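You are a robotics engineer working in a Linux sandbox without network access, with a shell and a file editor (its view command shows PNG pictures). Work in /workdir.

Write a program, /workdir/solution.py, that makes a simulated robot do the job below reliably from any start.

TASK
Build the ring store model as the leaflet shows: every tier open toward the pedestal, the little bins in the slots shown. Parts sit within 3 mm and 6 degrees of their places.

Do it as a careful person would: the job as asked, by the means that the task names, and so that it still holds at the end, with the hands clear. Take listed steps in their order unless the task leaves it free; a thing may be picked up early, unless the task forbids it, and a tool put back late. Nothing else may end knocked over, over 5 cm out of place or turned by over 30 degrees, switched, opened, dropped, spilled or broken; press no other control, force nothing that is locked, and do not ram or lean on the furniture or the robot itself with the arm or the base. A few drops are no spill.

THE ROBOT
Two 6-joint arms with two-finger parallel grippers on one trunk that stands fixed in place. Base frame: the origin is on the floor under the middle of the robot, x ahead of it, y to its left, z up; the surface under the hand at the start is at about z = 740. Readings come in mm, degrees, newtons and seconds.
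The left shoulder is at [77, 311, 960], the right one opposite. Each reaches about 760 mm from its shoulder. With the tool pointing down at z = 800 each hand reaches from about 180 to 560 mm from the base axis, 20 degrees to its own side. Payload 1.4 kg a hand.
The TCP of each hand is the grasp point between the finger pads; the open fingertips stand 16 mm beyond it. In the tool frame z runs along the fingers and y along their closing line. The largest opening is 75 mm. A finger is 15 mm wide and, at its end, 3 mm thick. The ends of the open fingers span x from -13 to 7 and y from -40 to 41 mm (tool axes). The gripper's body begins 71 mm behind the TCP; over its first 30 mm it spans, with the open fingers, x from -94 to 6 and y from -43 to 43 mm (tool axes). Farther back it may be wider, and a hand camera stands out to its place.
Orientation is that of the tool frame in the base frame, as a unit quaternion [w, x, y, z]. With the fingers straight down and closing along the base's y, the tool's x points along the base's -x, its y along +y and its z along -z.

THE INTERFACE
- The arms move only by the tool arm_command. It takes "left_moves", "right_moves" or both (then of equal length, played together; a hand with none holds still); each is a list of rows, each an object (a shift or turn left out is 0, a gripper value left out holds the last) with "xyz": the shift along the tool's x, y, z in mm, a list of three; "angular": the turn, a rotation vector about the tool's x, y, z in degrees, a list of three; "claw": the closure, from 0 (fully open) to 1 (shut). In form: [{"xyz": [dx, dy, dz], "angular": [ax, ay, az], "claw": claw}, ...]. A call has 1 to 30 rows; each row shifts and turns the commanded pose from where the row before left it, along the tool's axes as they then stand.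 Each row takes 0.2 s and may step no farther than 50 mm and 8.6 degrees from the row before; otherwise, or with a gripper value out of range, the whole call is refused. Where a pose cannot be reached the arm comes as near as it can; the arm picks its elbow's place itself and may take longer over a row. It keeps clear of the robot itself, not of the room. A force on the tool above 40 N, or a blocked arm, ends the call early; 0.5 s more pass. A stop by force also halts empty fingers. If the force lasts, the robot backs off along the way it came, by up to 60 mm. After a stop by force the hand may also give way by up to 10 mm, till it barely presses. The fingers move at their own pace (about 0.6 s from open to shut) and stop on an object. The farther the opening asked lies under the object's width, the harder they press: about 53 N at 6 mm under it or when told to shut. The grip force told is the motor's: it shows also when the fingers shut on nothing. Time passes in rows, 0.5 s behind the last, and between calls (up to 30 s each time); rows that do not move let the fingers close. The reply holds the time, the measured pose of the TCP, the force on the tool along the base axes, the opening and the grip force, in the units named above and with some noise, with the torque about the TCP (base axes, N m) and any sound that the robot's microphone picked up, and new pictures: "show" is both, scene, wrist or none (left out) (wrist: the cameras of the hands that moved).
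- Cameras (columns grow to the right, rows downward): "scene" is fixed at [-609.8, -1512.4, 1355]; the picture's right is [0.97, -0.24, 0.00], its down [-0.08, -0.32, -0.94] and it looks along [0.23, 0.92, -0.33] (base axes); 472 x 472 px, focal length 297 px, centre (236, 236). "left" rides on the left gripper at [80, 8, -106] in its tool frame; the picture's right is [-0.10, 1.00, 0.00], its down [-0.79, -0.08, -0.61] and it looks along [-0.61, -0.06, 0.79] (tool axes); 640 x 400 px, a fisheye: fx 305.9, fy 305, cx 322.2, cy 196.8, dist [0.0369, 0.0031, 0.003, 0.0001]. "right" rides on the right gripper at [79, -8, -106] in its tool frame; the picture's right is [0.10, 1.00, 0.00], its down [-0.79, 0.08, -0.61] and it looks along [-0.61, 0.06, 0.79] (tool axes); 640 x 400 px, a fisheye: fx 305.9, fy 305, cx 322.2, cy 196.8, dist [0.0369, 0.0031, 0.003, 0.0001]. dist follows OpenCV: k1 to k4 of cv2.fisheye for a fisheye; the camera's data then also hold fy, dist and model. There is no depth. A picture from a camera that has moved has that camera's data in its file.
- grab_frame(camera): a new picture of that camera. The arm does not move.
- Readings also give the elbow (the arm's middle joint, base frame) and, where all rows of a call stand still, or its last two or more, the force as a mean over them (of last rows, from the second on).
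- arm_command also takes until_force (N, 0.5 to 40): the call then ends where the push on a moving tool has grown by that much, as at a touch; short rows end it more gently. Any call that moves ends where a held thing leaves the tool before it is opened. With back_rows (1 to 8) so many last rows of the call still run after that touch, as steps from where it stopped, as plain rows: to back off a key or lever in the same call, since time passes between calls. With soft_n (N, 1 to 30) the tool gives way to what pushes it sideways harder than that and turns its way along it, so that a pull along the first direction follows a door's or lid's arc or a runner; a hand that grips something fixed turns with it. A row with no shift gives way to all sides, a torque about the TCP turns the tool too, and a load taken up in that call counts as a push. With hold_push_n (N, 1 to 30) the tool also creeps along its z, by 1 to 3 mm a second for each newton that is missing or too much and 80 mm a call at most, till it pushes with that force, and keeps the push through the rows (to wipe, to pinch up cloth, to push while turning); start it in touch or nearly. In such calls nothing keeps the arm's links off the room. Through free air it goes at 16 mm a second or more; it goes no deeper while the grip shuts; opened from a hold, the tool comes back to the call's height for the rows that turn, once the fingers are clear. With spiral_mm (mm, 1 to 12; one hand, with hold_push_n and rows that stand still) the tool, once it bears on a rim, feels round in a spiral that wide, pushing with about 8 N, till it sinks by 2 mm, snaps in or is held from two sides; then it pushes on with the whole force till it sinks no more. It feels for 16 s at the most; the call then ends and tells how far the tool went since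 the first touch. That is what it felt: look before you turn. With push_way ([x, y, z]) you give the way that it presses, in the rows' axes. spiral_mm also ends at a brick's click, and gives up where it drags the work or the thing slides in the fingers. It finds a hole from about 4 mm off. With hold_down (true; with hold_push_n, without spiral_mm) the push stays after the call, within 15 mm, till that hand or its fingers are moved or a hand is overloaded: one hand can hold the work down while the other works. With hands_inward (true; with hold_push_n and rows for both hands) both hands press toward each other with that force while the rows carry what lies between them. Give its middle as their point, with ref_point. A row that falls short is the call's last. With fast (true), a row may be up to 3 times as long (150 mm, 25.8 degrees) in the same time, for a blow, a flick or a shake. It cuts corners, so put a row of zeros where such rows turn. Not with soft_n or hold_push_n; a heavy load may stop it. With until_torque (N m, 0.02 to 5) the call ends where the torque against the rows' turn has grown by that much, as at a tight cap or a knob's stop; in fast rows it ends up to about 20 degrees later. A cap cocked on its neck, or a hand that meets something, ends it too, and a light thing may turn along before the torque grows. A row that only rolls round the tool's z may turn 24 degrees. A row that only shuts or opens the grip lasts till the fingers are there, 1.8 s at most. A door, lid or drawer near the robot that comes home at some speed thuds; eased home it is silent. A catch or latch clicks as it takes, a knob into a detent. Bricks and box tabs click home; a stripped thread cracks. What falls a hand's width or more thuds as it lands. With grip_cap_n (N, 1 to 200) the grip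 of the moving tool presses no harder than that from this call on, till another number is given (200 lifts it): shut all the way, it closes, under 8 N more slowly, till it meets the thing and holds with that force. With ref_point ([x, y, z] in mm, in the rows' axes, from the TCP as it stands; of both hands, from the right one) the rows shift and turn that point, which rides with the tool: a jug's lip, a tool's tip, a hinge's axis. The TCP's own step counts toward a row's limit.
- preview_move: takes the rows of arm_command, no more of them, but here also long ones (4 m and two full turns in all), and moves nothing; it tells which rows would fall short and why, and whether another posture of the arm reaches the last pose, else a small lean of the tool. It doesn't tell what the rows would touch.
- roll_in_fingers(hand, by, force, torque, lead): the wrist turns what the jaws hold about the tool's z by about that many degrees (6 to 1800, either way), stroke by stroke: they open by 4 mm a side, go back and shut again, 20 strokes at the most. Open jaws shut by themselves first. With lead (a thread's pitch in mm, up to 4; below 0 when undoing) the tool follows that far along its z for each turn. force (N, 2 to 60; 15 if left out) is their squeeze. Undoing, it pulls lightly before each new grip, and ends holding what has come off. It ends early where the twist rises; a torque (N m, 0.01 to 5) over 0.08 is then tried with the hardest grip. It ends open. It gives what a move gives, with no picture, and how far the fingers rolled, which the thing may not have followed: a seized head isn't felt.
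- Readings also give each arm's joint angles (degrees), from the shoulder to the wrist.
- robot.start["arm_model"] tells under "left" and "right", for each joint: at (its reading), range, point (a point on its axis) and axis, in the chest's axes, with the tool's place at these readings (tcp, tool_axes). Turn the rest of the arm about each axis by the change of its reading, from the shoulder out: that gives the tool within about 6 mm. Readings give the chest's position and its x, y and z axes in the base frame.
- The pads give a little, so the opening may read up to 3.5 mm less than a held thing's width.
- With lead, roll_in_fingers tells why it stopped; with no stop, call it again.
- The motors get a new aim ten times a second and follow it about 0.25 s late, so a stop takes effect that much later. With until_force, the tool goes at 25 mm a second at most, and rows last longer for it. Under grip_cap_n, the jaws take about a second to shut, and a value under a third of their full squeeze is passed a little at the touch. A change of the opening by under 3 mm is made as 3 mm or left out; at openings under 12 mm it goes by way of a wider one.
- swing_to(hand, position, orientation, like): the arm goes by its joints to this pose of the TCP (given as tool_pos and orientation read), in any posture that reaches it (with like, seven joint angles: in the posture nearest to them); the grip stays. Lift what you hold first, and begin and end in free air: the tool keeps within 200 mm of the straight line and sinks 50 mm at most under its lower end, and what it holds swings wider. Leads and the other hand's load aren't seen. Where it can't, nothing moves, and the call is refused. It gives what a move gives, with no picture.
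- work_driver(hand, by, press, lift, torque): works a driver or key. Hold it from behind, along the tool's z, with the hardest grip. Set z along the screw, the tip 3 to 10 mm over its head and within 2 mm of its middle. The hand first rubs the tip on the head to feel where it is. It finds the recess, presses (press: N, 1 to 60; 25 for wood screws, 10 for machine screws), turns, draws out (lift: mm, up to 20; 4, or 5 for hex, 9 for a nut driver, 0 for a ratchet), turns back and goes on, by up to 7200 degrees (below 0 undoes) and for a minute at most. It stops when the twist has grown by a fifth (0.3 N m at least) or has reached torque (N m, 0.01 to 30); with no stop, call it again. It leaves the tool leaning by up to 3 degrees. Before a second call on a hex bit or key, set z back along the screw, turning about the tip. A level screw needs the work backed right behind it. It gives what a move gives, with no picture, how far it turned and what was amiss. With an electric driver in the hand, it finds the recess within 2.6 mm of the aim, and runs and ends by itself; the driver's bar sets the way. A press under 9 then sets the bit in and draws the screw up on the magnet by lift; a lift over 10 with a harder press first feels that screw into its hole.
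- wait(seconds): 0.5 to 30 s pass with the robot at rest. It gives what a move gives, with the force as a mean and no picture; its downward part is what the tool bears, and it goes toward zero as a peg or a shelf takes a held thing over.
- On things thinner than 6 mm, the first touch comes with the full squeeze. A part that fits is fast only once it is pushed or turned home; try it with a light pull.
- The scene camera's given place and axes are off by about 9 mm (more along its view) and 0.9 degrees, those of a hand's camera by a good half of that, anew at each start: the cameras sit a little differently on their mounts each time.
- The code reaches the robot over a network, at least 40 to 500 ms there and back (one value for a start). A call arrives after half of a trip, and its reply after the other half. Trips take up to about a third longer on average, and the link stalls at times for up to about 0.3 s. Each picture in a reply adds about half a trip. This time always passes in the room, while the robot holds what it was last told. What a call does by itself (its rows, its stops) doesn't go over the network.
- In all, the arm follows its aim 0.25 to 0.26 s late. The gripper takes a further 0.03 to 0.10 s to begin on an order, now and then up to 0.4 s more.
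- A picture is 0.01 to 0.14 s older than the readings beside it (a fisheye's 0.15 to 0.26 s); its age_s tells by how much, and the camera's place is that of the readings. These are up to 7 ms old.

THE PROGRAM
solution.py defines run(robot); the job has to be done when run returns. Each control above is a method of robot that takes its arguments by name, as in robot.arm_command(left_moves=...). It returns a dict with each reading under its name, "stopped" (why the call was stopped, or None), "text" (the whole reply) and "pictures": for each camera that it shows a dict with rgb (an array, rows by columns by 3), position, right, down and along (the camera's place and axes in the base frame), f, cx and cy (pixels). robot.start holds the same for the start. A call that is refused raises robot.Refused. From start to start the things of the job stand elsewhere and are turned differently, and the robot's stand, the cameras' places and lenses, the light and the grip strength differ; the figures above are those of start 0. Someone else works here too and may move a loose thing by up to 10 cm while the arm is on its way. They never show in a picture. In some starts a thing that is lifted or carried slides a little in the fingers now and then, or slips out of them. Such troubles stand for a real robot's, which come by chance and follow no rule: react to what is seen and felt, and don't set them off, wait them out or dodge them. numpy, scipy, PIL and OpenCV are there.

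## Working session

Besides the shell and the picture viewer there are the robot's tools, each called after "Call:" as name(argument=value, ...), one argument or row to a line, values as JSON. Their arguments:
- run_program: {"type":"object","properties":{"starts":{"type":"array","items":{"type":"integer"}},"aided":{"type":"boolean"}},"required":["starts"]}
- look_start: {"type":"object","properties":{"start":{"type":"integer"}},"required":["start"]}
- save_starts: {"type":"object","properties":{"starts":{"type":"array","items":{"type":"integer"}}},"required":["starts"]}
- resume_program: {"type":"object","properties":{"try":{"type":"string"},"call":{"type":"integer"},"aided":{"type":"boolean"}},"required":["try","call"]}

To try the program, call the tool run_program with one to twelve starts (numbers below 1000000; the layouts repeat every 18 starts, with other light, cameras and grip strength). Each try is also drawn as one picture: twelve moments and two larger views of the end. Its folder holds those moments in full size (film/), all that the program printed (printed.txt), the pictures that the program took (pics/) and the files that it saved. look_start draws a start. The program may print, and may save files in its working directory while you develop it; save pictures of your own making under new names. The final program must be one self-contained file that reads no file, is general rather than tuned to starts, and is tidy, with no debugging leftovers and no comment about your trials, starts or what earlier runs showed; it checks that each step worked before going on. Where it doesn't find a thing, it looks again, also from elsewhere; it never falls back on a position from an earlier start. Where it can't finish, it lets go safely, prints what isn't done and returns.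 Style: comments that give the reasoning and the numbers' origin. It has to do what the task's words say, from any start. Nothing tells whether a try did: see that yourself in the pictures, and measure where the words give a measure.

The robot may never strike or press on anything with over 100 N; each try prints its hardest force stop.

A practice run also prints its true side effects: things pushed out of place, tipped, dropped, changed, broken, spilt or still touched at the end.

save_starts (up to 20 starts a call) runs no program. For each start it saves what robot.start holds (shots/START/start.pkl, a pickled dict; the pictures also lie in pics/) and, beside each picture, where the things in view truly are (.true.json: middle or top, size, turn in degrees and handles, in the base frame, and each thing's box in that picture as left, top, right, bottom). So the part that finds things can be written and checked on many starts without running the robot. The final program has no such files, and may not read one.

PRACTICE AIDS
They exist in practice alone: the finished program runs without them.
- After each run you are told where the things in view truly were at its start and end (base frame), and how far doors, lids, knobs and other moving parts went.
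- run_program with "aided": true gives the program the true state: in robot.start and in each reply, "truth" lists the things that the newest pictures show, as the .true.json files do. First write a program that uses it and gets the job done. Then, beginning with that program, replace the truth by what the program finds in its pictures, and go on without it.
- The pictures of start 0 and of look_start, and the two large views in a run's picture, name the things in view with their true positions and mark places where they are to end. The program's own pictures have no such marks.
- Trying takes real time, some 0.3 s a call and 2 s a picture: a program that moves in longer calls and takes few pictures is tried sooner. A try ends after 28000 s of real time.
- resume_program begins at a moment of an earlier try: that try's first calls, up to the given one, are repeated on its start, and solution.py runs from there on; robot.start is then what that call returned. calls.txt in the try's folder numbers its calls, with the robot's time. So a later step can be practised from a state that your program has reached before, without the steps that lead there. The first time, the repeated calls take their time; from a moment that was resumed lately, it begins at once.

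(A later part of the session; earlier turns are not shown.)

```bash
cd /workdir && ls && ls runs | tail -20 && cat solution.py && wc -l src/*.py && awk 'length>120' src/*.py | head
```

```text
dev
pics
runs
shots
solution.py
src
start0
summ.py
046_start66
047_start68
047_start69
047_start70
047_start71
047_start72
047_start73
048_start72
049_start74
049_start75
049_start76
049_start77
049_start78
049_start79
050_start80
050_start81
050_start82
050_start83
050_start84
050_start85
exec(open('/workdir/dev/hooks.py').read())
def run(robot): dev_run(robot)
   216 src/10_geom.py
   170 src/20_models.py
   185 src/30_vision.py
   280 src/40_arm.py
   323 src/50_find.py
   399 src/55_plan.py
   542 src/60_task.py
  2115 total
```

```bash
cd /workdir && cat src/60_task.py
```

```text
# ---------------------------------------------------------------------------
# The job
# ---------------------------------------------------------------------------

# Hand poses as arguments of polar(). Between them, the two arms' survey poses show all of the table
# that is in reach, and they vary each joint enough to tell its errors from the others'.
PARK = (-50, 300, 1000, 5, 0)
SURVEY = np.array([(-50, 300, 930, 0, 35), (0, 240, 930, 0, 0), (50, 280, 930, 0, -10), (62, 400, 930, 5, -40),
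                   (48, 450, 900, 5, -70), (38, 480, 940, 15, 0), (30, 440, 900, 0, 65), (15, 390, 940, 5, 20),
                   (0, 500, 950, 20, 10), (-22, 420, 940, 8, 40)])
SURVEY_CHANGES = np.array([(0, 0, 0, 0, 0), (6, -30, 35, 0, -20), (-6, -15, 20, 5, 20)])      # for further rounds
TABLE_LOW, TABLE_HIGH = (170, -760), (820, 650)

# For each kind: the squeeze (N) that holds it unharmed; the height over its seat at which it is lined up without
# touching anything; the height at which it has to be in line, as its pegs take hold; and the distance aside within
# which it can only be down if they are in its holes, whatever the picture reads: a wide foot would rest on them.
Handling = namedtuple("Handling", "squeeze clear catch astray")
HANDLING = {"tier": Handling(20, 11, 4, 4), "bin": Handling(8, 44, 16, 4), "beam": Handling(25, 14, 4, 4),
            "sign": Handling(15, 11, 4, 7), "pedestal": Handling(15, 14, 7, 7), "figure": Handling(15, 13, 6, 7)}
PLAY = 1.2          # mm that a part may be out of line and still slide home
PLACED = 1.6        # mm that a bin should stand aside at most: the task allows 3, and the measure can be 1 off
PRESS = 3.5         # mm commanded past a seat; the arm gives 1.3 N a mm, so this presses with about 5 N
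SLIDE = 20.0        # mm that a part may slide down in the fingers before it leaves them
SEATED = 2.6        # a part that is home reads under 2 mm high all round, one that rests on a peg 3.5 mm or more
CLOSE = 1.3         # a close picture must match this many times better than a distant one


def feet_of(kind):
    return SHAPES[kind].corners[SHAPES[kind].corners[:, 2] < 0.1]


class Offset:
    """How far a part is off a goal: the mean `shift` and `height` of its underside, and the most of either."""

    def __init__(self, kind, goal, pose):
        E = inverse(goal) @ pose
        E = E @ rot(2, wrap(yaw_of(E), SYMMETRY.get(kind, 360)) - yaw_of(E))
        moved = apply(E, feet_of(kind)) - feet_of(kind)
        self.shift, self.height = goal[:2, :2] @ moved[:, :2].mean(0), moved[:, 2].mean()
        self.aside, self.highest = np.linalg.norm(moved[:, :2], axis=1).max(), moved[:, 2].max()
        self.distance, self.turn = np.linalg.norm(self.shift), np.linalg.norm(to_vector(E)[3:])


class Fitting:
    """Sets a held part into its place. Each picture shows both it and the model, so the arm's errors cancel."""

    def __init__(self, builder, arm, place):
        self.builder, self.arm, self.place, self.site = builder, arm, place, np.eye(4)
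        self.kind, self.handling = arm.load.kind, HANDLING[arm.load.kind]
        if arm.may_dangle:
            # Hanging down, it would sweep the towers over; so it comes round them and is checked beside them first.
            near_side = np.sign(apply(inverse(place), (arm.shoulder + arm.hand[:3, 3]) / 2)[1])
            builder.check_load(self.hover(place @ shift(0, 110 * near_side, 0)), builder.items(arm.load))
        self.measure(self.hover(place))

    def hover(self, place):
        """Takes a picture from so high that the part is clear even if it has slid or swung on the way."""
        arm = self.arm
        droop = -apply(inverse(arm.held) @ arm.swung(), feet_of(self.kind))[:, 2].min()
        return self.builder.hover(arm, place @ inverse(arm.held), min(self.handling.clear + 20, 50) + max(SLIDE, droop))

    def goal(self, aside, height):
        return shift(*aside, height) @ self.site @ self.place

    def measure(self, picture):
        builder, arm = self.builder, self.arm
        builder.check_load(picture, builder.items(arm.load, move=self.site))
        self.site = builder.sight_site(picture, self.place, [(arm.load.shape, picture.hand @ arm.held)], self.site)
        return Offset(self.kind, self.site @ self.place, picture.hand @ arm.held)

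    def line_up(self, hand, rise, within):
        self.arm.line_up(hand, rise, within, apply(self.arm.held, feet_of(self.kind)))
        return self.measure(self.arm.command([self.arm.aim], look=True))

    def onto_pegs(self):
        """Pegs do not guide a part that is out of line, so it only goes down when the picture says that it will fit."""
        arm, (_, clear, catch, astray) = self.arm, self.handling
        misses = waits = 0
        for attempt in range(40):
            # In case the pictures mislead, each miss moves the aim on along a sunflower's spiral.
            aside = 0.5 * np.sqrt(misses) * rot(2, 137.5 * misses)[:2, 0]
            q = arm.sunk(arm.joints_for(self.goal(aside, catch) @ inverse(arm.held)), catch - clear)
            off = self.line_up(arm.hand_at(q), 14 if attempt else 20, 0.8 * PLAY)
            landing = arm.hand_at(arm.sunk(arm.links, off.height - catch)) @ arm.held
            if Offset(self.kind, self.goal(aside, catch), landing).aside > PLAY * (1.1 + waits / 6):
                waits += 1
                continue
            off = self.measure(arm.sink(off.height + PRESS, look=True))
            if off.highest > SEATED and off.aside < 2 * PLAY:       # in line, but friction has taken up the press
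                off = self.measure(arm.sink(min(off.height, 4) + PRESS / 2, look=True))
            # A view can overstate the height; after several misses, the look from above has to decide.
            if off.highest < SEATED + min(misses, 5) / 4 and off.aside < astray:
                return True
            misses, waits = misses + 1, 0
            arm.follow([arm.sunk(arm.links, off.height - clear - 10)], 4)
        return False

    def into_tier(self):
        """A bin comes straight down between the posts; it is checked while its rim is still above them."""
        arm, (_, clear, catch, _) = self.arm, self.handling
        aside = np.zeros(2)
        for attempt in range(12):
            above = self.line_up(self.goal(aside, clear) @ inverse(arm.held), 14, PLAY)
            if np.linalg.norm(above.shift - aside) > 2 * PLAY * (1 + attempt / 6):
                continue
            off = self.measure(arm.lower(above.height - catch, look=True))
            if off.distance < PLACED + attempt / 7:
                # A pressed bin jumps aside when let go. With its rim past the posts' tops, 8 mm up, it can drop.
                off = self.measure(arm.lower(off.height + 0.5, look=True))
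                if off.highest < 6 and off.distance < PLACED + attempt / 7:
                    return True
            aside += 0.6 * (above.shift - off.shift - aside)        # the next try allows for its drift on the way down
            arm.lift(clear + 10 - off.height)
        return False


@contextmanager
def mending(*worse):
    """Reports a setback, and goes on after the block."""
    try:
        yield
    except (Setback, *worse) as setback:
        print(f"Setback: {setback}.")


class Builder:
    """Builds the model; `things` is all that is known to be on the table, the base first."""

    def __init__(self, robot):
        self.arms = [Arm(robot, name) for name in SIDES]
        self.things, self.steps = [], []
        self.base = self.planner = None

    def items(self, *but, move=np.eye(4)):
        return [(thing.shape, move @ thing.pose) for thing in self.things if thing not in but]

    def count(self, part):
        return sum(thing.part == part for thing in self.things)

    # --- Moving about ---

    def travel(self, arm, q, **options):
        """Takes an arm, with what it holds, to these joint readings; the other one first gets out of the way."""
        for other in self.arms:
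            if other is not arm:
                self.park(other)
        return self.go(arm, q, **options)

    def go(self, arm, q, opening=None, look=False):
        balls = hand_balls(round(arm.width if opening is None else opening))
        if arm.load:
            holds = np.array([arm.held, arm.held @ shift(0, 0, -SLIDE / 2), arm.swung()])
            points = apply(holds, arm.load.shape.points[::len(arm.load.shape.points) // 60]).reshape(-1, 3)
            balls = np.vstack([balls, np.c_[points, np.full((len(points), 2), 3)]])
        room = Room([thing for thing in self.things if thing is not arm.load])
        return arm.follow(route(arm, q, balls, room), opening=opening, look=look)

    def park(self, arm):
        q = arm.joints_for(polar(arm.side, *PARK))
        if np.abs(arm.q - q).max() > 10:
            self.go(arm, q)

    def hover(self, arm, hand, height, **options):
        """Goes to a height over a hand pose and takes a picture."""
        return self.travel(arm, arm.column(hand, height, 4)[-1], look=True, **options)

    # --- Looking ---

    def look_round(self, change):
        pictures = []
        for arm in self.arms:
            for pose in SURVEY + change:
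                with mending():
                    pictures.append(arm.follow([arm.joints_for(polar(arm.side, *pose))], look=True))
            arm.follow([arm.joints_for(polar(arm.side, *PARK))])
        return pictures

    def survey(self):
        """Calibrates the arms on the base, reads the bin plan and finds the parts."""
        for arm in self.arms:
            arm.swing(arm.joints_for(polar(arm.side, *PARK)))
        pictures, sightings = [], []
        for change in SURVEY_CHANGES:
            new = self.look_round(change)
            pictures += new
            fingers = min(calibrate_eye(arm, [p for p in pictures if p.arm is arm]) for arm in self.arms)
            sightings += filter(None, map(sight_base, new))
            plan = read_bin_plan(sightings)
            seen = min(sum(sighting.picture.arm is arm for sighting in sightings) for arm in self.arms)
            if fingers > 0.55 and seen > 1 and plan is not None:
                break
        else:
            raise Failed("the cameras do not show the base with its bin plan")
        self.base = Thing("base", levelled(max(sightings, key=lambda s: s.count).pose, PLATE_Z), sightings)
        self.things.append(self.base)
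        calibrate(self.arms, self.things, pictures)
        self.steps = leaflet_steps(plan)
        y = self.base.pose[1, 3]
        self.things += find(["leaflet"], 1, pictures, self.things, (540, y - 120), (900, y + 120))
        self.take_stock(sum(self.steps, []), pictures)

    def take_stock(self, places, pictures):
        """Finds a part for each place. The coloured ones come first: once known, they cannot be taken for grey ones."""
        needed = {kind: sum(place.kind == kind for place in places)
                  for kind in ("bin", "beam", "figure", "tier", "sign", "pedestal")}
        mirages = []
        for wider in (0, 20, 20):       # a faint part only turns up among many guesses
            old = len(self.things)
            for kind, count in needed.items():
                if lacking := count - self.count(kind):
                    found = find([kind], count + wider, pictures, self.things + mirages, TABLE_LOW, TABLE_HIGH)
                    self.things += found[:lacking]
            if len(self.things) > old:
                calibrate(self.arms, self.things, pictures)
            self.planner = Planner(self.arms, self.things, [Thing(p.kind, self.base.pose @ p.pose) for p in places])
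            # From afar, clutter can pass for a part; the one that is missed in its stead would be in the way.
            for thing in self.things[old:]:
                doubtful = len(thing.sightings) < 3 or thing.match < 1.5 * LOOKS[thing.kind].least
                if doubtful and not self.confirm(thing):
                    self.things.remove(thing)
                    mirages.append(thing)
        for kind, count in needed.items():
            while self.count(kind) < count and self.seek(kind):
                pass

    def pictures_of(self, point, count, **options):
        for arm, q in self.planner.views(point, count, **options):
            with mending():
                yield self.travel(arm, q, opening=OPEN, look=True)

    def confirm(self, thing):
        """Whether a close look, from one side or another, shows a thing where it is thought to be."""
        with mending():
            return any(self.sight(picture, thing, 8) for picture in self.pictures_of(thing.pose[:3, 3], 3))
        return True

    def seek(self, part, near=None):
        """Looks all over the table for one more part. One that was lost `near` a point may also have fallen."""
        points = [(point, 2) for point in grid((300, -600), (660, 600), 170, TABLE_Z)]
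        kinds, levels = [part], [TABLE_Z]
        if near is not None:
            points = [(np.r_[near[:2], TABLE_Z], 4)] + sorted(points, key=lambda p: np.linalg.norm(p[0] - near))
            kinds, levels = KINDS[part], [TABLE_Z, PLATE_Z]

        def best(pictures, point, reach):
            found = pictures and find(kinds, 1, pictures, self.things, point[:2] - reach, point[:2] + reach, levels)
            return found[0] if found else None

        for point, count in points:
            pictures = list(self.pictures_of(point, count))
            # From above, a part is easily taken for one that lies another way; slanting views tell them apart.
            if thing := best(pictures, point, 160):
                point = thing.pose[:3, 3]
                thing = best([*pictures, *self.pictures_of(point, 3, distance=130, pitch=30)], point, 50)
            if thing and len(thing.sightings) > 1 and thing.match > CLOSE * LOOKS[thing.kind].least:
                if part == "beam" and sum(right_way_up(thing.kind, sighting) for sighting in thing.sightings) < 0:
                    if thing.kind == part:
                        raise Failed("the beam lies upside down, and no hand can turn it over")
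                    thing.pose = thing.pose @ rot(2, 180)
                self.things.append(thing)
                return thing
        return None

    def seek_base(self):
        """Looks for the base again; whatever stands on it has moved along."""
        built = [thing for thing in self.things if thing.place]
        items = [(thing.shape, inverse(self.base.pose) @ thing.pose) for thing in built]
        sightings = [sight_base(picture, items) for picture in self.pictures_of(self.base.pose[:3, 3], 4, distance=230)]
        if best := max(filter(None, sightings), key=lambda sighting: sighting.count, default=None):
            move = levelled(best.pose, PLATE_Z) @ inverse(self.base.pose)
            for thing in [self.base] + built + self.planner.model:
                thing.pose = move @ thing.pose
        self.base.lost = False

    def sight(self, picture, thing, off):
        """Corrects a loose thing's pose from a close picture, if that shows it within `off` mm of where it was."""
        # A wide search can be led off by a like part nearby, so a narrow one competes.
        tries = [(0, 2.5), (0, off)] + [(180, off)] * (thing.kind == "tier" and off > 5)
        fits = [(Sighting(picture, thing.kind, thing.pose @ rot(2, turn), self.items(thing), span), turn)
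                for turn, span in tries]
        best, turn = max(fits, key=lambda fit: fit[0].match)
        if best.match < CLOSE * LOOKS[thing.kind].least:
            return False
        thing.pose = best.pose
        if turn:
            raise Setback("a tier stands the other way round")
        return True

    def expect(self, picture, thing, off):
        thing.lost = not self.sight(picture, thing, off)
        if thing.lost:
            raise Setback(f"a {thing.part} is not where it was")

    def sight_load(self, picture, others):
        """Corrects the held part's pose in the hand, where it may have slid. Returns whether it shows."""
        arm, hand = picture.arm, picture.hand
        kind, shape, least = arm.load.kind, arm.load.shape, LOOKS[arm.load.kind].least

        def fitted(pose, trust):
            pose = track(picture, [(shape, pose)], others, hand, (2, 1, 2, 0.7, 2, 0.7), (3, 2, 2)).move @ pose
            return trust * match(picture, kind, pose, others), pose

        # Fit upon fit can creep along the line of sight, so the earlier ones compete as the start.
        arm.holds.append(arm.held)
        start = max(arm.holds[::1 + len(arm.holds) // 6] + [arm.held],
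                    key=lambda held: match(picture, kind, hand @ held, others))
        fits = [fitted(hand @ start, 1.05)]
        slid = [shift(x, 0, z) @ start for z, x in product((0, SLIDE / 2, SLIDE), (0, SLIDE / 2, -SLIDE / 2))]
        for n, held in enumerate(slid[:1] + [arm.swung(share) for share in (0.4, 0.7, 1)] + slid[1:]):
            pose = hand @ held
            move = search(picture, [(shape, pose)], others, hand, (6, 2, 6, 0, 9, 0), (1, 1, 1, 1, 1.5, 1))[0]
            fits.append(fitted(move @ pose, 0.9 if n else 1))
            best, pose = max(fits, key=lambda fit: fit[0])
            if best > CLOSE * least:
                break
        if best > least:
            arm.held = inverse(hand) @ pose
        return best > least

    def sight_site(self, picture, goal, others, site=np.eye(4)):
        """How the model as built so far lies in this picture, as a move from where it is thought to be."""
        def built(move):
            return [(thing.shape, move @ thing.pose) for thing in self.things if thing.place or thing is self.base]

        fits = []
        for span in (6, 15):
            spans, steps = (span, span, 2 * (span // 3), 0, 0, 0), (1.2, 1.2, 2, 1, 1, 1)
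            move = search(picture, built(site), others, site @ goal, spans, steps)[0] @ site
            move = track(picture, built(move), others, move @ goal, (3, 3, 3, 0.5, 0.5, 0.5), (4, 3, 2)).move @ move
            fits.append((Edges(picture, built(move), others).match("grey"), move))
            if fits[-1][0] > 0.45:
                break
        # Right fits match by 0.43 or more, those that are far off by under 0.2.
        best, move = max(fits, key=lambda fit: fit[0])
        if best < 0.33:
            self.base.lost = True
            raise Setback("the model does not show where it was")
        return move

    # --- Picking and placing ---

    def pick(self, arm, thing, grasp):
        allowance = np.zeros(3)
        for attempt in range(4):
            self.expect(self.hover(arm, thing.pose @ grasp.pick, HOVER, opening=grasp.entry), thing, 8)
            goal = shift(*allowance) @ thing.pose @ grasp.pick
            arm.line_up(raised(goal, LOW_HOVER), HOVER - LOW_HOVER, 1.5)
            picture = arm.lower((arm.hand - goal)[2, 3], look=True)
            self.sight(picture, thing, 4)       # from down here, a neighbour may hide the part
            miss = (thing.pose @ grasp.pick - picture.hand)[:3, 3]
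            if np.linalg.norm(miss) < 4 + attempt / 2:
                break
            allowance = (allowance + miss / 2).clip(-3, 3)      # part of a miss comes again the next time
        else:
            raise Setback(f"the fingers do not get round the {thing.part}")
        arm.grip(grasp.aim, grip_cap_n=HANDLING[thing.part].squeeze)
        # The pads give by up to 3.5 mm; a bin's walls meet tapered fingers wider apart the less deep they stand.
        if abs(arm.width - grasp.width) > (4.2 if thing.kind == thing.part and not grasp.aim else 7):
            arm.grip(grasp.entry)
            raise Setback(f"the fingers did not get hold of the {thing.part}")
        # Closing fingers centre the part between them, and turn it into line.
        arm.load, arm.grasp, arm.holds = thing, grasp, []
        arm.held = inverse(picture.hand) @ thing.pose @ grasp.pick @ inverse(grasp.hand)
        arm.held[1, 3] = inverse(grasp.hand)[1, 3]
        arm.lift(25)
        self.check_grip(arm)

    def check_grip(self, arm):
        """Fingers that have got to their aim are empty."""
        if abs(arm.width - arm.grasp.aim) < 1.3:
            thing, arm.load = arm.load, None
            thing.pose, thing.lost = levelled(arm.hand @ arm.held, TABLE_Z), True
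            raise Setback(f"the {thing.part} has slipped out of the fingers")

    def check_load(self, picture, others):
        self.check_grip(picture.arm)
        if not self.sight_load(picture, others):
            raise Setback(f"the {picture.arm.load.part} does not show in the fingers")

    def release(self, arm):
        """Lets go, and looks at the part from above."""
        # With the press taken off the shoulder, the hand does not drop when the fingers open.
        arm.command([arm.aim - SHOULDER * (arm.aim - arm.q - arm.sag)])
        arm.load.pose, arm.load = arm.hand @ arm.held, None
        arm.grip(arm.grasp.entry)
        closing = arm.hand[:3, 1]
        if abs(closing[2]) > 0.5:       # the lower finger is drawn out from under the part
            aside = -30 * np.sign(closing[2]) * unit(closing[:2])
            arm.follow([arm.joints_for(shift(*aside, 6) @ arm.hand)], 8)
        return arm.lift(45, look=True)

    def set_down(self, arm, spot):
        thing = arm.load
        picture = self.hover(arm, spot @ inverse(arm.held), 30 + SLIDE)
        self.check_grip(arm)
        self.sight_load(picture, self.items(thing))
        arm.line_up(raised(spot, 10) @ inverse(arm.held), 30, 3)
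        arm.lower((arm.hand @ arm.held - spot)[2, 3] + PRESS)
        picture = self.release(arm)
        thing.pose = levelled(thing.pose, TABLE_Z)
        self.expect(picture, thing, 10)

    def sits(self, picture, thing, goal, site, tries):
        """Whether a part that has been let go sits in its place; if it does not, its pose is corrected."""
        site = self.sight_site(picture, goal, [thing.item], site)
        place, others = site @ goal, self.items(thing, move=site)
        sighting = Sighting(picture, thing.kind, place, others, 5)
        thing.lost = sighting.match < LOOKS[thing.kind].least
        if thing.lost:
            raise Setback(f"the {thing.kind} is not where it was put")
        off = Offset(thing.kind, place, sighting.pose)
        # From up here, heights are less sure than with the part in the fingers, the small bin's least of all.
        down = off.highest < (5 if thing.kind == "bin" else SEATED + 0.6)
        good = down and off.distance < HANDLING[thing.kind].astray and off.turn < 4
        if good and thing.kind == "bin":
            # No pegs hold a bin. Now that it is known to stand on the rails, the picture tells twice as well where.
            pose = place @ levelled(inverse(place) @ sighting.pose, 0)
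            pose = track(picture, [(thing.shape, pose)], others, pose, (3, 3, 0.3, 0.2, 0.2, 4), (5, 3, 2)).move @ pose
            good = Offset(thing.kind, place, pose).distance < PLACED + 0.3 * (tries - 1)
        thing.pose = goal if good else inverse(site) @ sighting.pose
        return good

    def carry(self, move):
        arm, thing = move.arm, move.thing
        turn = RESTS[thing.kind].pose @ inverse(RESTS[move.kind].pose)
        self.pick(arm, thing, move.grasp)
        arm.held, arm.origin, thing.kind = arm.held @ turn, thing.pose @ turn, move.kind
        if move.place is None:
            thing.failed, thing.moves = [], thing.moves + 1
            return self.set_down(arm, move.goal)
        for tries in (1, 2, 3):
            fitting = Fitting(self, arm, move.goal)
            if not (fitting.into_tier() if thing.kind == "bin" else fitting.onto_pegs()):
                break
            if self.sits(self.release(arm), thing, move.goal, fitting.site, tries):
                thing.place = move.place
                return
            self.pick(arm, thing, move.grasp)
        raise Setback(f"the {move.place} does not go home")

    def empty(self, arm):
        """Takes a hand clear, and sets down on the table what it holds."""
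        for _ in range(4):
            with mending():
                arm.lift(HOVER / 2)
                if self.base.lost:
                    self.seek_base()
                if arm.load:
                    self.check_grip(arm)
                    self.set_down(arm, self.planner.refuge(arm))
                return
        raise Failed(f"the {arm.name} hand does not get clear")

    def attempt(self, move):
        """Carries out a move. After a setback the hand is empty again and all is where it is thought to be."""
        with mending():
            return self.carry(move)
        move.thing.failed.append((move.arm, move.grasp))
        # A thing that keeps going wrong may not be what it seemed.
        move.thing.lost |= len(move.thing.failed) % 2 == 0
        self.empty(move.arm)
        self.find_lost()

    def find_lost(self):
        for thing in [thing for thing in self.things if thing.lost]:
            near, thing.lost = thing.pose[:3, 3], False
            # Where a thing has gone wrong again and again, clutter may have passed for it. Is there another?
            if len(thing.failed) == 4 and self.seek(thing.part, near):
                self.things.remove(thing)
            elif near[2] < PLATE_Z - 4 or not self.confirm(thing):      # a search would miss it up on the model
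                self.things.remove(thing)
                found = self.seek(thing.part, near)
                if not found:
                    raise Failed(f"a {thing.part} is nowhere to be found on the table")
                if gap(found.pose, thing.pose) < 20:
                    found.failed = thing.failed

    def missing(self, places):
        return [place for place in places if not any(thing.place == place.name for thing in self.things)]

    def next_move(self, part, places):
        """A fallen part is stood up at once, before the growing model can get in the way."""
        loose = [thing for thing in self.things if thing.loose]
        for thing in loose:
            if thing.kind != thing.part and (move := self.planner.righting(thing)).cost < np.inf:
                return move
        standing = [thing for thing in loose if thing.kind == part]
        goals = {place.name: self.base.pose @ place.pose for place in places}
        if standing and (move := self.planner.building(standing, goals)).cost < np.inf:
            return move
        return None

    def build(self):
        for _ in range(6):
            if move := self.planner.rescue():
                self.attempt(move)
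            else:
                break
        for step in filter(None, self.steps):
            part = step[0].kind
            for _ in range(12 + 4 * len(step)):
                if not self.missing(step):
                    break
                if move := self.next_move(part, self.missing(step)):
                    self.attempt(move)
                elif not self.seek(part):
                    raise Failed(f"there is no {part} that a hand can take and set in")
            if self.missing(step):
                raise Failed(f"a {part} could not be set in")
        for arm in self.arms:
            self.park(arm)

    def let_go(self):
        """Leaves the hands empty and clear; a part that has no better place is lowered till it touches."""
        for arm in self.arms:
            with mending(Failed):
                self.empty(arm)
            with mending():
                if arm.load:
                    arm.follow(arm.column(arm.hand, TABLE_Z - (arm.hand @ arm.held)[2, 3], 8)[1:], 8, until_force=12)
            with mending():
                if arm.load:
                    self.release(arm)
                self.park(arm)


def run(robot):
    builder = Builder(robot)
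    try:
        builder.survey()
        builder.build()
    except (Failed, Setback, robot.Refused) as trouble:
        print(f"Stopped: {trouble}.")
        with mending(robot.Refused):
            builder.let_go()
    missing = [place.name for step in builder.steps for place in builder.missing(step)]
    if builder.steps and not missing:
        print("The ring store is built.")
    else:
        print(f"Not done: {', '.join(missing) or 'the whole model'}.")
```

```bash
cd /workdir && cat src/55_plan.py
```

```text
# ---------------------------------------------------------------------------
# Planning: which arm takes a part, how, and by which way
# ---------------------------------------------------------------------------

HOVER = 60.0        # height from which the hand looks at a part before it comes down
LOW_HOVER = 32.0    # the least such height, at which the fingertips just clear the part
BIN_RISE = 58.0     # a bin has to come in over its tier's studs

# `hand` is the hand's pose in the part's frame. The fingers come down in the pose `pick` at the opening `entry`
# and meet the part at `width` on their way to `aim`: they either shut on it or spread against a bin's walls.
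Grasp = namedtuple("Grasp", "hand pick entry width aim cost balls")


# Where a fallen part can be pinched: the closing line, the width, and x, y and z of points in its upright frame.
X, Y, Z = np.eye(3)
PINCHES = {"tier": [(X, 58, [0], (-16, 0, 16), (6, 20, 33)), (Y, 44, (-24.5, 24.5), [0], (10, 30)),
                    (Z, 39, (-24.5, 24.5), [0], [19.5])],
           "bin": [(X, 36, [0], (-19, 0, 19), [24]), (X, 33, [0], (-17, 0, 17), [8]),
                   (Y, 55, (-10, 0, 10), [0], [24]), (Y, 52, (-9, 0, 9), [0], [8])],
           "beam": [(Z, 18, [0], [0], [9]), (Z, 18, (-50, 50), [-7], [9]), (Z, 18, (-103, 103), [-35], [9])],
           "sign": [(X, 60, [0], [0], (5, 22, 38)), (Y, 5, (-21, 21), [0], [38]), (Z, 48, (-21, 21), [0], [24])],
           "pedestal": [(X, 31, [0], [0], [44]), (X, 22, [0], [0], (16, 30)), (X, 40, [0], [0], [1.2]),
                        (Z, 55, [0], [0], [27.5])],
           "figure": [(X, 18, [0], [-11.9], [66.8]), (X, 18, [0], [23.7], [72]), (Y, 48, [0], [4.2], [67]),
                      (X, 26, [0], [0], [16]), (Y, 26, [0], [0], [16]),
                      (unit(3 * Y + Z), 11, [0], [-5.4], [46.8]), (unit(9 * Z - 2 * Y), 6, [0], [8], [71.6])]}
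# Leans from which a part falls back onto its underside: about half of what would tip it over, for the beam two thirds.
LEAN = {"tier": 24, "bin": 12, "beam": 44, "sign": 14, "pedestal": 20, "figure": 8}


def clear_of(shape, hand, opening):
    """Whether the open hand gets to a pose from straight above without touching the shape."""
    balls = hand_balls(opening)
    points = apply(hand, balls[:, :3]) + np.arange(0, 66, 5)[:, None, None] * UP
    return (shape.depth(points.reshape(-1, 3)).reshape(-1, len(balls)) > balls[:, 3] + balls[:, 4]).all()


@lru_cache(maxsize=None)
def grasps_of(kind):
    grasps = []

    def add(point, yaws, pad, width, play, cost, pitches=(-30, -20, -10, 0, 10, 20, 25, 30, 35, 40, 45, 50), skew=0):
        """`pad(pitch)` is the point of the finger pads, in tool x and z, that goes to `point`.

        With a skew the hand comes down askew, and the closing fingers turn the part into line.
        """
        entry, aim = min(width + 2 * play, OPEN), 0 if play > 0 else width + 12
        for yaw, pitch, turn in product(yaws, pitches, {skew, -skew}):
            x, z = pad(pitch)
            hand, pick = (shift(*point) @ hand_down(yaw + a, pitch) @ shift(-x, 0, -z) for a in (0, turn))
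            balls = hand_balls(entry, width).copy()
            if play < 0:    # what is inside the bin can touch nothing else
                balls[apply(hand, balls[:, :3])[:, 2] < 31, 3] = -50
            # Steep hands keep the camera clear of things and give it the better view.
            grasps.append(Grasp(hand, pick, entry, width, aim, cost + ((pitch - 10) / 45) ** 2, balls))

    def tip(ahead):
        return lambda pitch: (-1 + ahead(pitch) * np.cos(pitch * RAD), 16 - ahead(pitch) * np.sin(pitch * RAD))

    far = (40, 45, 50)
    if kind == "tier":
        add((0, 0, 36), (90, -90), lambda pitch: (-7, 0), 58, 8, 0)
        for side in (-1, 1):
            add((0, 16 * side, 33), (-90 * side,), lambda pitch: (-3, 6), 58, 8, 0.8, far)
            add((24.5 * side, 0, 30), (0, 180), lambda pitch: (-3, 6), 44, 8, 0.8)
    elif kind == "bin":
        # A finger flares to one side, so its tip stands off the middle to leave equal room at the rim.
        add((0, 0, 14), (90, -90), tip(lambda pitch: 0.31 * pitch - 6), 16, -7.5, 0, range(-15, 46, 5))
        add((0, 0, 25), (90, -90), lambda pitch: (-3, 6), 37, 10, 1)
        add((0, 0, 25), (0, 180), lambda pitch: (-3, 6), 56, 9, 1)
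        add((0, 0, 25), (90, -90), lambda pitch: (-3, 6), 37, 17, 2, far, skew=22)
    elif kind == "beam":
        for angle, x in ((-35, 18), (-35, 0), (-17.5, 0), (0, 0), (17.5, 0), (35, 0), (35, -18)):
            point = on_beam(angle, [x, 1.1 if angle % 35 else 0, 9])
            add(point, (angle, angle + 180), lambda pitch: (-1.5, 13), 9, 9, (abs(angle) + abs(x)) / 50)
            add(point + 4 * UP, (angle, angle + 180), lambda pitch: (-1.5, 13), 9, 22, 4, far, skew=30)
    elif kind == "sign":
        add((0, 0, 38), (90, -90), lambda pitch: (-3, 6), 60, 7.5, 0)
        add((0, 0, 36), (0, 180), lambda pitch: (-3, 6), 5, 10, 0.7)
        add((0, 0, 36), (0, 180), lambda pitch: (-3, 6), 5, 22, 2, far, skew=25)
    elif kind == "pedestal":
        add((0, 0, 46), range(0, 360, 15), lambda pitch: (-3, 6), 31, 10, 0)
    elif kind == "figure":
        add((0, -11.9, 66.8), (90, -90), lambda pitch: (-4, 4), 18, 10, 0)
        add((0, 4.2, 67), (0, 180), lambda pitch: (-3, 6), 48, 8, 0.8)
        add((0, 24, 73), (-90,), lambda pitch: (-2, 8), 18, 10, 1.5, np.arange(25, 45, 1.5))    # reaches farthest
        add((0, -11.9, 66.8), (90, -90), lambda pitch: (-4, 4), 18, 22, 2, far, skew=20)
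    else:
        part, rest = RESTS[kind]
        pitches = (-50, -45, -40, -35, -30, 0, 20, 30, 35, 37.5, 40, 42.5, 45, 47.5, 50, 55, 60)
        for line, width, *spots in PINCHES[part]:
            line = rest[:3, :3] @ line
            yaw = np.arctan2(line[1], line[0]) / RAD
            for x, y, z in apply(rest, list(product(*spots))) if abs(line[2]) < 0.2 else ():
                # 12 mm keep the fingertips well off the table; the higher the point, the freer the hand.
                pinch = (x, y, max(z, min(12, z + 5.5))), (yaw + 90, yaw - 90), lambda pitch: (-1.5, 9), width
                cost = (SHAPES[kind].high[2] - z + 1.5 * abs(x) * (part == "beam")) / 50
                add(*pinch, 8 if part == "tier" else 10, cost, pitches)
                if width < 40 and part != "tier":
                    add(*pinch, 19, cost + 2, (30, 37.5, 42.5, 45), skew=25)
        grasps = [grasp for grasp in grasps if clear_of(SHAPES[kind], grasp.pick, grasp.entry)]
    return grasps


@lru_cache(maxsize=None)
def hand_balls(*openings):
    """Balls that fill the wrist and the hand at these openings: tool x, y, z, radius, and the room each needs."""
    balls = [(x, y, -70, 16, 7) for x in (-86, -58, -30, -3) for y in (-46, -16, 16, 46)]
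    balls += [(-44, 0, -110, 33, 7), (-44, 0, -140, 33, 7), (-44, 0, -170, 42, 7)]
    balls += [(85, y, -113, 22, 7) for y in (-8, 8)] + [(55, 0, -115, 14, 7), (25, 0, -115, 14, 7)]
    for z, count in ((14.3, 2), (5, 3), (-5, 4), (-17, 4), (-30, 4), (-44, 5)):
        near, far, thick = (np.interp(-z, -FINGER_CUTS[:, 0], FINGER_CUTS[:, k]) for k in (1, 2, 3))
        for x, radius in np.linspace((near - thick / 2, thick / 2), (far + thick / 3, thick / 3), count):
            balls += [(x, side * (opening / 2 + radius), z, radius, 2) for side in (-1, 1) for opening in openings]
    return np.array(balls)


class Room:
    """Distances to the table and to the things on it, each taken as solid from its top down.

    A pose that is clear of them is also clear all the way up from there.
    """

    LEVELS = TABLE_Z + np.r_[0:60:3, 60:160:4, 160:290:16].astype(np.float32)

    def __init__(self, things, low=(100, -850), high=(950, 750), cell=4.0):
        self.low, self.cell = np.array(low, float), cell
        self.size = np.ceil((np.array(high) - low) / cell).astype(int)
        tops = np.full(self.size, TABLE_Z, np.float32)
        for thing in things:
            planes = thing.shape.planes @ inverse(thing.pose)
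            for corners, faces in zip(thing.shape.solids, thing.shape.faces):
                cells = self.cells(apply(thing.pose, corners))
                (i0, j0), (i1, j1) = cells.min(0), cells.max(0) + 1
                xy = self.low + cell * np.moveaxis(np.mgrid[i0:i1, j0:j1], 0, -1)
                up, free = planes[faces, 2], -xy @ planes[faces, :2].T - planes[faces, 3]
                z = (free + 0.5 * cell * np.sqrt(np.abs(1 - up * up))) / np.where(np.abs(up) < 1e-4, 1e-4, up)
                top, bottom = z[..., up > -1e-4].min(-1), z[..., up <= -1e-4].max(-1)
                tops[i0:i1, j0:j1] = np.maximum(tops[i0:i1, j0:j1], np.where(top > bottom, top, 0))
        self.across = np.zeros((*self.size, len(self.LEVELS)), np.float32)
        for k, level in enumerate(self.LEVELS[:-1]):
            open_air = np.uint8(tops <= level + 0.5)
            self.across[..., k + 1] = cv2.distanceTransform(open_air, cv2.DIST_L2, 5).clip(0, 999) * cell

    @classmethod
    def about(cls, things, pose):
        """A finer one for the reach of a hand round one place."""
        near = [thing for thing in things if gap(thing.pose, pose) < 300 + thing.shape.radius]
        return cls(near, pose[:2, 3] - 300, pose[:2, 3] + 300, 2.0)

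    def cells(self, points):
        return np.rint((points[..., :2] - self.low) / self.cell).astype(int).clip(0, self.size - 1)

    def distance(self, points):
        i, j = np.moveaxis(self.cells(points), -1, 0)
        above = (points[..., 2:].astype(np.float32) - self.LEVELS).clip(0)
        return np.sqrt((self.across[i, j] ** 2 + above ** 2).min(-1))


def body_distance(points):
    """Distance to the robot's own cross beam, shoulders and mast, at the size at which its controller avoids them."""
    x, y, z = np.moveaxis(points, -1, 0)
    beam = np.linalg.norm(np.stack([x - 165, np.abs(y) - 505, z - 868]).clip(0), axis=0)
    shoulders = np.hypot((np.hypot(x - 60, np.abs(y) - 300) - 65).clip(0), (z - 980).clip(0))
    return np.minimum(np.minimum(beam, shoulders), np.hypot(x, y) - 70)


def leeway(arm, q, balls, room):
    """For joint angles: the least room that any ball has, as a multiple of what it must have."""
    def placed(T):
        return (balls[..., :3] @ T[..., :3, :3].swapaxes(-1, -2)) + T[..., None, :3, 3]

    true = placed(arm.hand_at(q))
    body = np.minimum(body_distance(true), body_distance(placed(tool_pose(arm.side, q))))
    return np.minimum((room.distance(true) - balls[..., 3]) / balls[..., 4], (body - balls[..., 3]) / 5).min(-1)


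def rate(arm, hands, balls, rise, room):
    """Cost of each hand pose (by part pose and grasp): 0 is easy, infinite is impossible."""
    q = np.stack([arm.joints_for(hands), arm.joints_for(shift(0, 0, rise) @ hands)])
    slack, reached = joint_room(q).min(0), joint_room(q, LEAST_BEND).min(0) > 1
    costs = np.where(reached, (1 - slack / 25).clip(0) ** 2 + 4 * (slack < 1), np.inf)
    i, j = np.nonzero(reached)
    if room is not None and len(i):
        free = leeway(arm, q[0, i, j], balls[j], room)
        costs[i, j] += np.where(free > 1, 1.5 * (1 - (free - 1) / 3).clip(0) ** 2, np.inf)
    return costs


def polar(side, turn, radius, z, pitch, twist):
    """A hand pose about the shoulder's axis; a turn above 0 swings it toward the robot's middle."""
    return shift(60, 300 * side, z) @ rot(2, -side * turn) @ shift(radius, 0, 0) @ hand_down(-side * twist, pitch)


def route(arm, goal, balls, room):
    """Corners of a way to the goal's joint readings: straight up, across by the joints and straight down."""
    ups = [arm.column(arm.hand_at(q), 200, 25) for q in (arm.links, goal)]
    # Drawn in to this posture, the hand and what it holds pass over the finished model.
    drawn_in = arm.joints_for(polar(arm.side, 0, 330, 1010, 5, 0))[1:4]
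    # On the way the hand trails and cuts corners, so it needs more room than at rest.
    balls = np.c_[balls[:, :4], np.full(len(balls), 22)]

    def over_something(q):
        below = apply(arm.hand_at(q) @ arm.held, arm.load.shape.points[::8]) * [1, 1, 0] + (PLATE_Z + 30) * UP
        return room.distance(below).min() < 15

    # A load that may come to hang far down had better pass over nothing.
    wary = arm.may_dangle and not over_something(goal)

    @lru_cache(maxsize=None)
    def free(a, b):
        q = np.linspace(a, b, int(np.abs(np.subtract(a, b)).max() / 1.5) + 2)
        room_left = leeway(arm, q, balls, room).min()
        return 0.6 * min(room_left, 1) if wary and over_something(q) else room_left

    ways = []
    for i, j in product((0, 1, 2, 4, 6, 8), repeat=2):
        a, b = ups[0][i], ups[1][j]
        over_a, over_b = (np.r_[q[0], drawn_in, q[4:]] for q in (a, b))
        for corners in ([a, b], [a, over_a, b], [a, over_b, b], [a, over_a, over_b, b]):
            length = 25 * (i + j) + 5 * np.linalg.norm(np.diff(corners, axis=0), axis=1).sum() + 30 * len(corners)
            ways.append((length, i, j, list(map(tuple, corners))))
    best = 0.25, None
    for _, i, j, corners in sorted(ways):
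        room_left = min(free(a, b) for a, b in zip(corners, corners[1:]))
        if room_left > best[0] + 0.05:
            best = room_left, [*ups[0][1:i + 1], *np.repeat(corners, 2, 0)[:-1], *ups[1][j::-1]]
        if room_left > 1:
            break
    if best[1] is None:
        raise Setback(f"no free way for the {arm.name} arm")
    return best[1]


# A move leaves a thing at `goal` as this `kind`; `place` names a place on the model, or is None on the table.
Move = namedtuple("Move", "cost thing arm grasp goal kind place")


def cheapest(moves):
    return min(moves, key=lambda move: move.cost)


class Planner:
    """Chooses the next move. `things` is everything on the table, built or loose; `model` is what will stand."""

    def __init__(self, arms, things, model):
        self.arms, self.things, self.model = arms, things, model
        # The table's edges are not measured; it is there wherever the kit lay.
        corners = np.vstack([apply(t.pose, t.shape.corners)[:, :2] for t in things if t.kind != "leaflet"])
        self.table = ConvexHull(corners).equations

    def without(self, *some):
        return [thing for thing in self.things if thing not in some]

    def options(self, grasps, poses, room, picking=False, rise=LOW_HOVER):
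        """Costs by pose, arm and grasp."""
        hands = np.array([grasp.pick if picking else grasp.hand for grasp in grasps])
        balls = np.array([grasp.balls for grasp in grasps])
        blocks = np.array_split(poses, 1 + len(poses) * len(grasps) // (1000 if room else 20000))      # to spare memory
        return np.vstack([np.stack([rate(arm, block[:, None] @ hands, balls, rise, room) for arm in self.arms], 1)
                          for block in blocks])

    def picks(self, thing, among=None):
        """Costs of picking a thing up, by arm and grasp; grasps like one that has failed cost more."""
        room, grasps = Room.about(among or self.without(thing), thing.pose), grasps_of(thing.kind)
        costs = self.options(grasps, thing.pose[None], room, True)[0] + [grasp.cost for grasp in grasps]
        for arm, failed in thing.failed:
            turns = [np.linalg.norm(grasp.hand[:3, :3] - failed.hand[:3, :3]) for grasp in grasps]
            costs[self.arms.index(arm)] += 1.5 * (1 - np.array(turns) / 0.5).clip(0)
        return costs

    def building(self, loose, goals):
        """The best move toward having one of the loose things at one of the goals (poses by the place's name)."""
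        kind, ends = loose[0].kind, []
        for place, goal in goals.items():
            poses = goal @ rot(2, np.arange(0, 360, max(SYMMETRY.get(kind, 360), 15)))
            rise = BIN_RISE if kind == "bin" else LOW_HOVER
            costs = self.options(grasps_of(kind), poses, Room.about(self.things, goal), rise=rise)
            # A camera that looks straight down on a bin or the beam cannot tell its height.
            least_pitch = {"bin": -7, "beam": 5}.get(kind, -90)
            costs += [2.5 * (-grasp.hand[2, 0] < np.sin(least_pitch * RAD)) for grasp in grasps_of(kind)]
            if kind == "beam":      # held off its middle, it can swing down onto the towers
                costs += [9 * (abs(grasp.hand[0, 3]) > 25) for grasp in grasps_of(kind)]
            ends.append((costs.min(0), poses[costs.argmin(0)], kind, place))
        return self.best_move(loose, ends)

    def righting(self, thing):
        """The best move toward standing a fallen thing up.

        The hand can tip it by about a quarter turn at a time; set down with a lean, it falls the rest of the way.
        The beam can only be rolled toward one finger, so it is let go with room for that finger under it.
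        """
        room, grasps, ends = Room(self.without(thing) + self.model, cell=3.0), grasps_of(thing.kind), []
        lying, rolled = RESTS[thing.kind].pose, thing.part == "beam"
        for kind in KINDS[thing.part]:
            tilt, tip = tilt_of(RESTS[kind].pose), RESTS[kind].pose @ inverse(lying)
            if tilt > tilt_of(lying) - 45:
                continue
            spots = self.spots(kind, room, 50)
            for angle in np.linspace(0, LEAN[thing.part], 3):
                lean = from_vector(np.r_[0, 0, 0, angle * unit(np.cross(tip[:3, 2], UP))])
                lean = raised(lean, 14 * rolled - apply(lean, SHAPES[kind].corners)[:, 2].min())
                hands, shape = [lean @ tip @ grasp.hand for grasp in grasps], SHAPES[kind].placed(lean)
                some = [g for g, hand in enumerate(hands) if tilt_of(hand) > 115
                        and (rolled or abs(hand[2, 1]) < 0.2 and clear_of(shape, hand, grasps[g].entry))]
                costs = np.full((len(spots), 2, len(grasps)), np.inf)
                if some:
                    costs[..., some] = self.options([grasps[g] for g in some], spots @ lean @ tip, room)
                    costs += np.linalg.norm(spots[:, :2, 3] - thing.pose[:2, 3], axis=1)[:, None, None] / 600
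                    ends.append((costs.min(0) + angle / 15 + tilt / 30, spots[costs.argmin(0)] @ lean, kind, None))
        return self.best_move([thing], ends)

    def best_move(self, loose, ends):
        """Each of the `ends` has the costs and poses of setting a thing there (by arm and grasp), kind and place."""
        picks, moves = {thing: self.picks(thing) for thing in loose}, []
        for thing, (costs, poses, kind, place) in product(loose, ends):
            a, g = np.unravel_index((picks[thing] + costs).argmin(), costs.shape)
            moves.append(Move(picks[thing][a, g] + costs[a, g], thing, self.arms[a], grasps_of(thing.kind)[g],
                              poses[a, g], kind, place))
        best = cheapest(moves)
        if best.cost > 2.5:
            onward = np.min([end[0] for end in ends], 0)
            easiest = sorted(loose, key=lambda thing: picks[thing].min())[:3]
            best = cheapest([best] + [self.relay(thing, picks[thing], onward) for thing in easiest])
        if best.cost == np.inf:
            best = cheapest([best] + [move for thing in loose for move in self.clearing(thing)])
        return best

    def clearing(self, thing):
        """Moves that take a loose neighbour out of the hand's way to the thing."""
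        for other in self.without(thing):
            if other.loose and gap(other.pose, thing.pose) < 170 + other.shape.radius:
                if self.picks(thing, self.without(thing, other)).min() < np.inf:
                    yield self.relay(other, self.picks(other), 0, thing)

    def rescue(self):
        """A move for a loose thing that the growing model would put out of the hands' reach, if there is one."""
        fixed = [thing for thing in self.things if not thing.loose]
        for thing in self.without(*fixed):
            if gap(thing.pose, fixed[0].pose) < 350 and self.picks(thing, fixed + self.model).min() > 4:
                move = self.relay(thing, self.picks(thing), 0)
                if move.cost < np.inf:
                    return move
        return None

    def spots(self, kind, room, step=30):
        """Poses on the table with 25 mm of room all round."""
        shape, points = SHAPES[kind], grid((230, -640), (620, 600), step, TABLE_Z)
        turns = rot(2, np.arange(0, SYMMETRY.get(kind, 360), 15))
        poses = (np.array([shift(*point) for point in points])[:, None] @ turns).reshape(-1, 4, 4)
        outline = apply(poses, shape.corners[ConvexHull(shape.corners[:, :2]).vertices])
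        inner = apply(poses, shape.points[::len(shape.points) // 25])
        i, j = np.moveaxis(room.cells(np.concatenate([outline, inner], 1)), -1, 0)
        on_table = (outline[..., :2] @ self.table[:, :2].T + self.table[:, 2]).max((1, 2)) < 0
        return poses[on_table & (room.across[i, j, 1].min(1) > 25)]

    def relay(self, thing, picks, onward, shunned=None):
        """A move to a spot on the table from which the thing can be taken in a better way."""
        room, grasps = Room(self.without(thing) + self.model, cell=3.0), grasps_of(thing.kind)
        poses = self.spots(thing.kind, room, 30 if thing.kind == thing.part else 60)
        if shunned:
            poses = poses[np.linalg.norm(poses[:, :2, 3] - shunned.pose[:2, 3], axis=1) > 200 + thing.shape.radius]
        onward = onward + np.array([grasp.cost for grasp in grasps])
        extra = 1 + thing.moves / 2 + np.linalg.norm(poses[:, :2, 3] - thing.pose[:2, 3], axis=1) / 600
        # Reach alone is quick to rate; only the best spots are then checked for room.
        for check in (None, room):
            costs = self.options(grasps, poses, check)
            # Where no spot serves at once, one that can be taken in many ways leads on to another.
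            variety = 12 - 4 * np.isfinite(costs).mean((1, 2))
            total = (costs + picks).min((1, 2)) + np.minimum((costs + onward).min((1, 2)), variety) + extra
            best = np.argsort(total)[:120]
            poses, costs, total, extra = poses[best], costs[best], total[best], extra[best]
        a, g = np.unravel_index((costs[0] + picks).argmin(), picks.shape)
        return Move(total[0], thing, self.arms[a], grasps[g], poses[0], thing.kind, None)

    def refuge(self, arm):
        """A spot to set down what an arm holds; as the last choice, the one that it came from."""
        room = Room(self.without(arm.load) + self.model, cell=3.0)
        poses = self.spots(arm.load.kind, room)
        costs = rate(arm, poses[:, None] @ inverse(arm.held), arm.grasp.balls[None], LOW_HOVER, room)[:, 0]
        costs += np.linalg.norm(poses[:, :2, 3] - arm.hand[:2, 3], axis=1) / 600
        return poses[costs.argmin()] if np.isfinite(costs).any() else arm.origin

    def views(self, point, count, distance=170, pitch=0):
        """Up to `count` empty arms and joint readings that show a point from different sides, at about this pitch."""
        arms = [arm for arm in self.arms if not arm.load]
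        yaws, pitches = np.array(list(product(range(0, 360, 20), (-15, 0, 15, 30, 45)))).T
        hands = shift(*point) @ hand_down(yaws, pitches) @ shift(-10, 0, -distance)
        balls = hand_balls(OPEN) + [0, 0, 0, 15, 0]
        room = Room(self.things)
        costs = np.array([rate(arm, hands[:, None], balls[None], 0, room)[:, 0] for arm in arms])
        costs += np.abs(pitches - pitch) / 45
        for _ in range(count):
            a, i = np.unravel_index(costs.argmin(), costs.shape)
            if costs[a, i] < np.inf:
                yield arms[a], arms[a].joints_for(hands[i])
            costs += 3 * (1 - np.abs(wrap(yaws - yaws[i])) / 100).clip(0)
```

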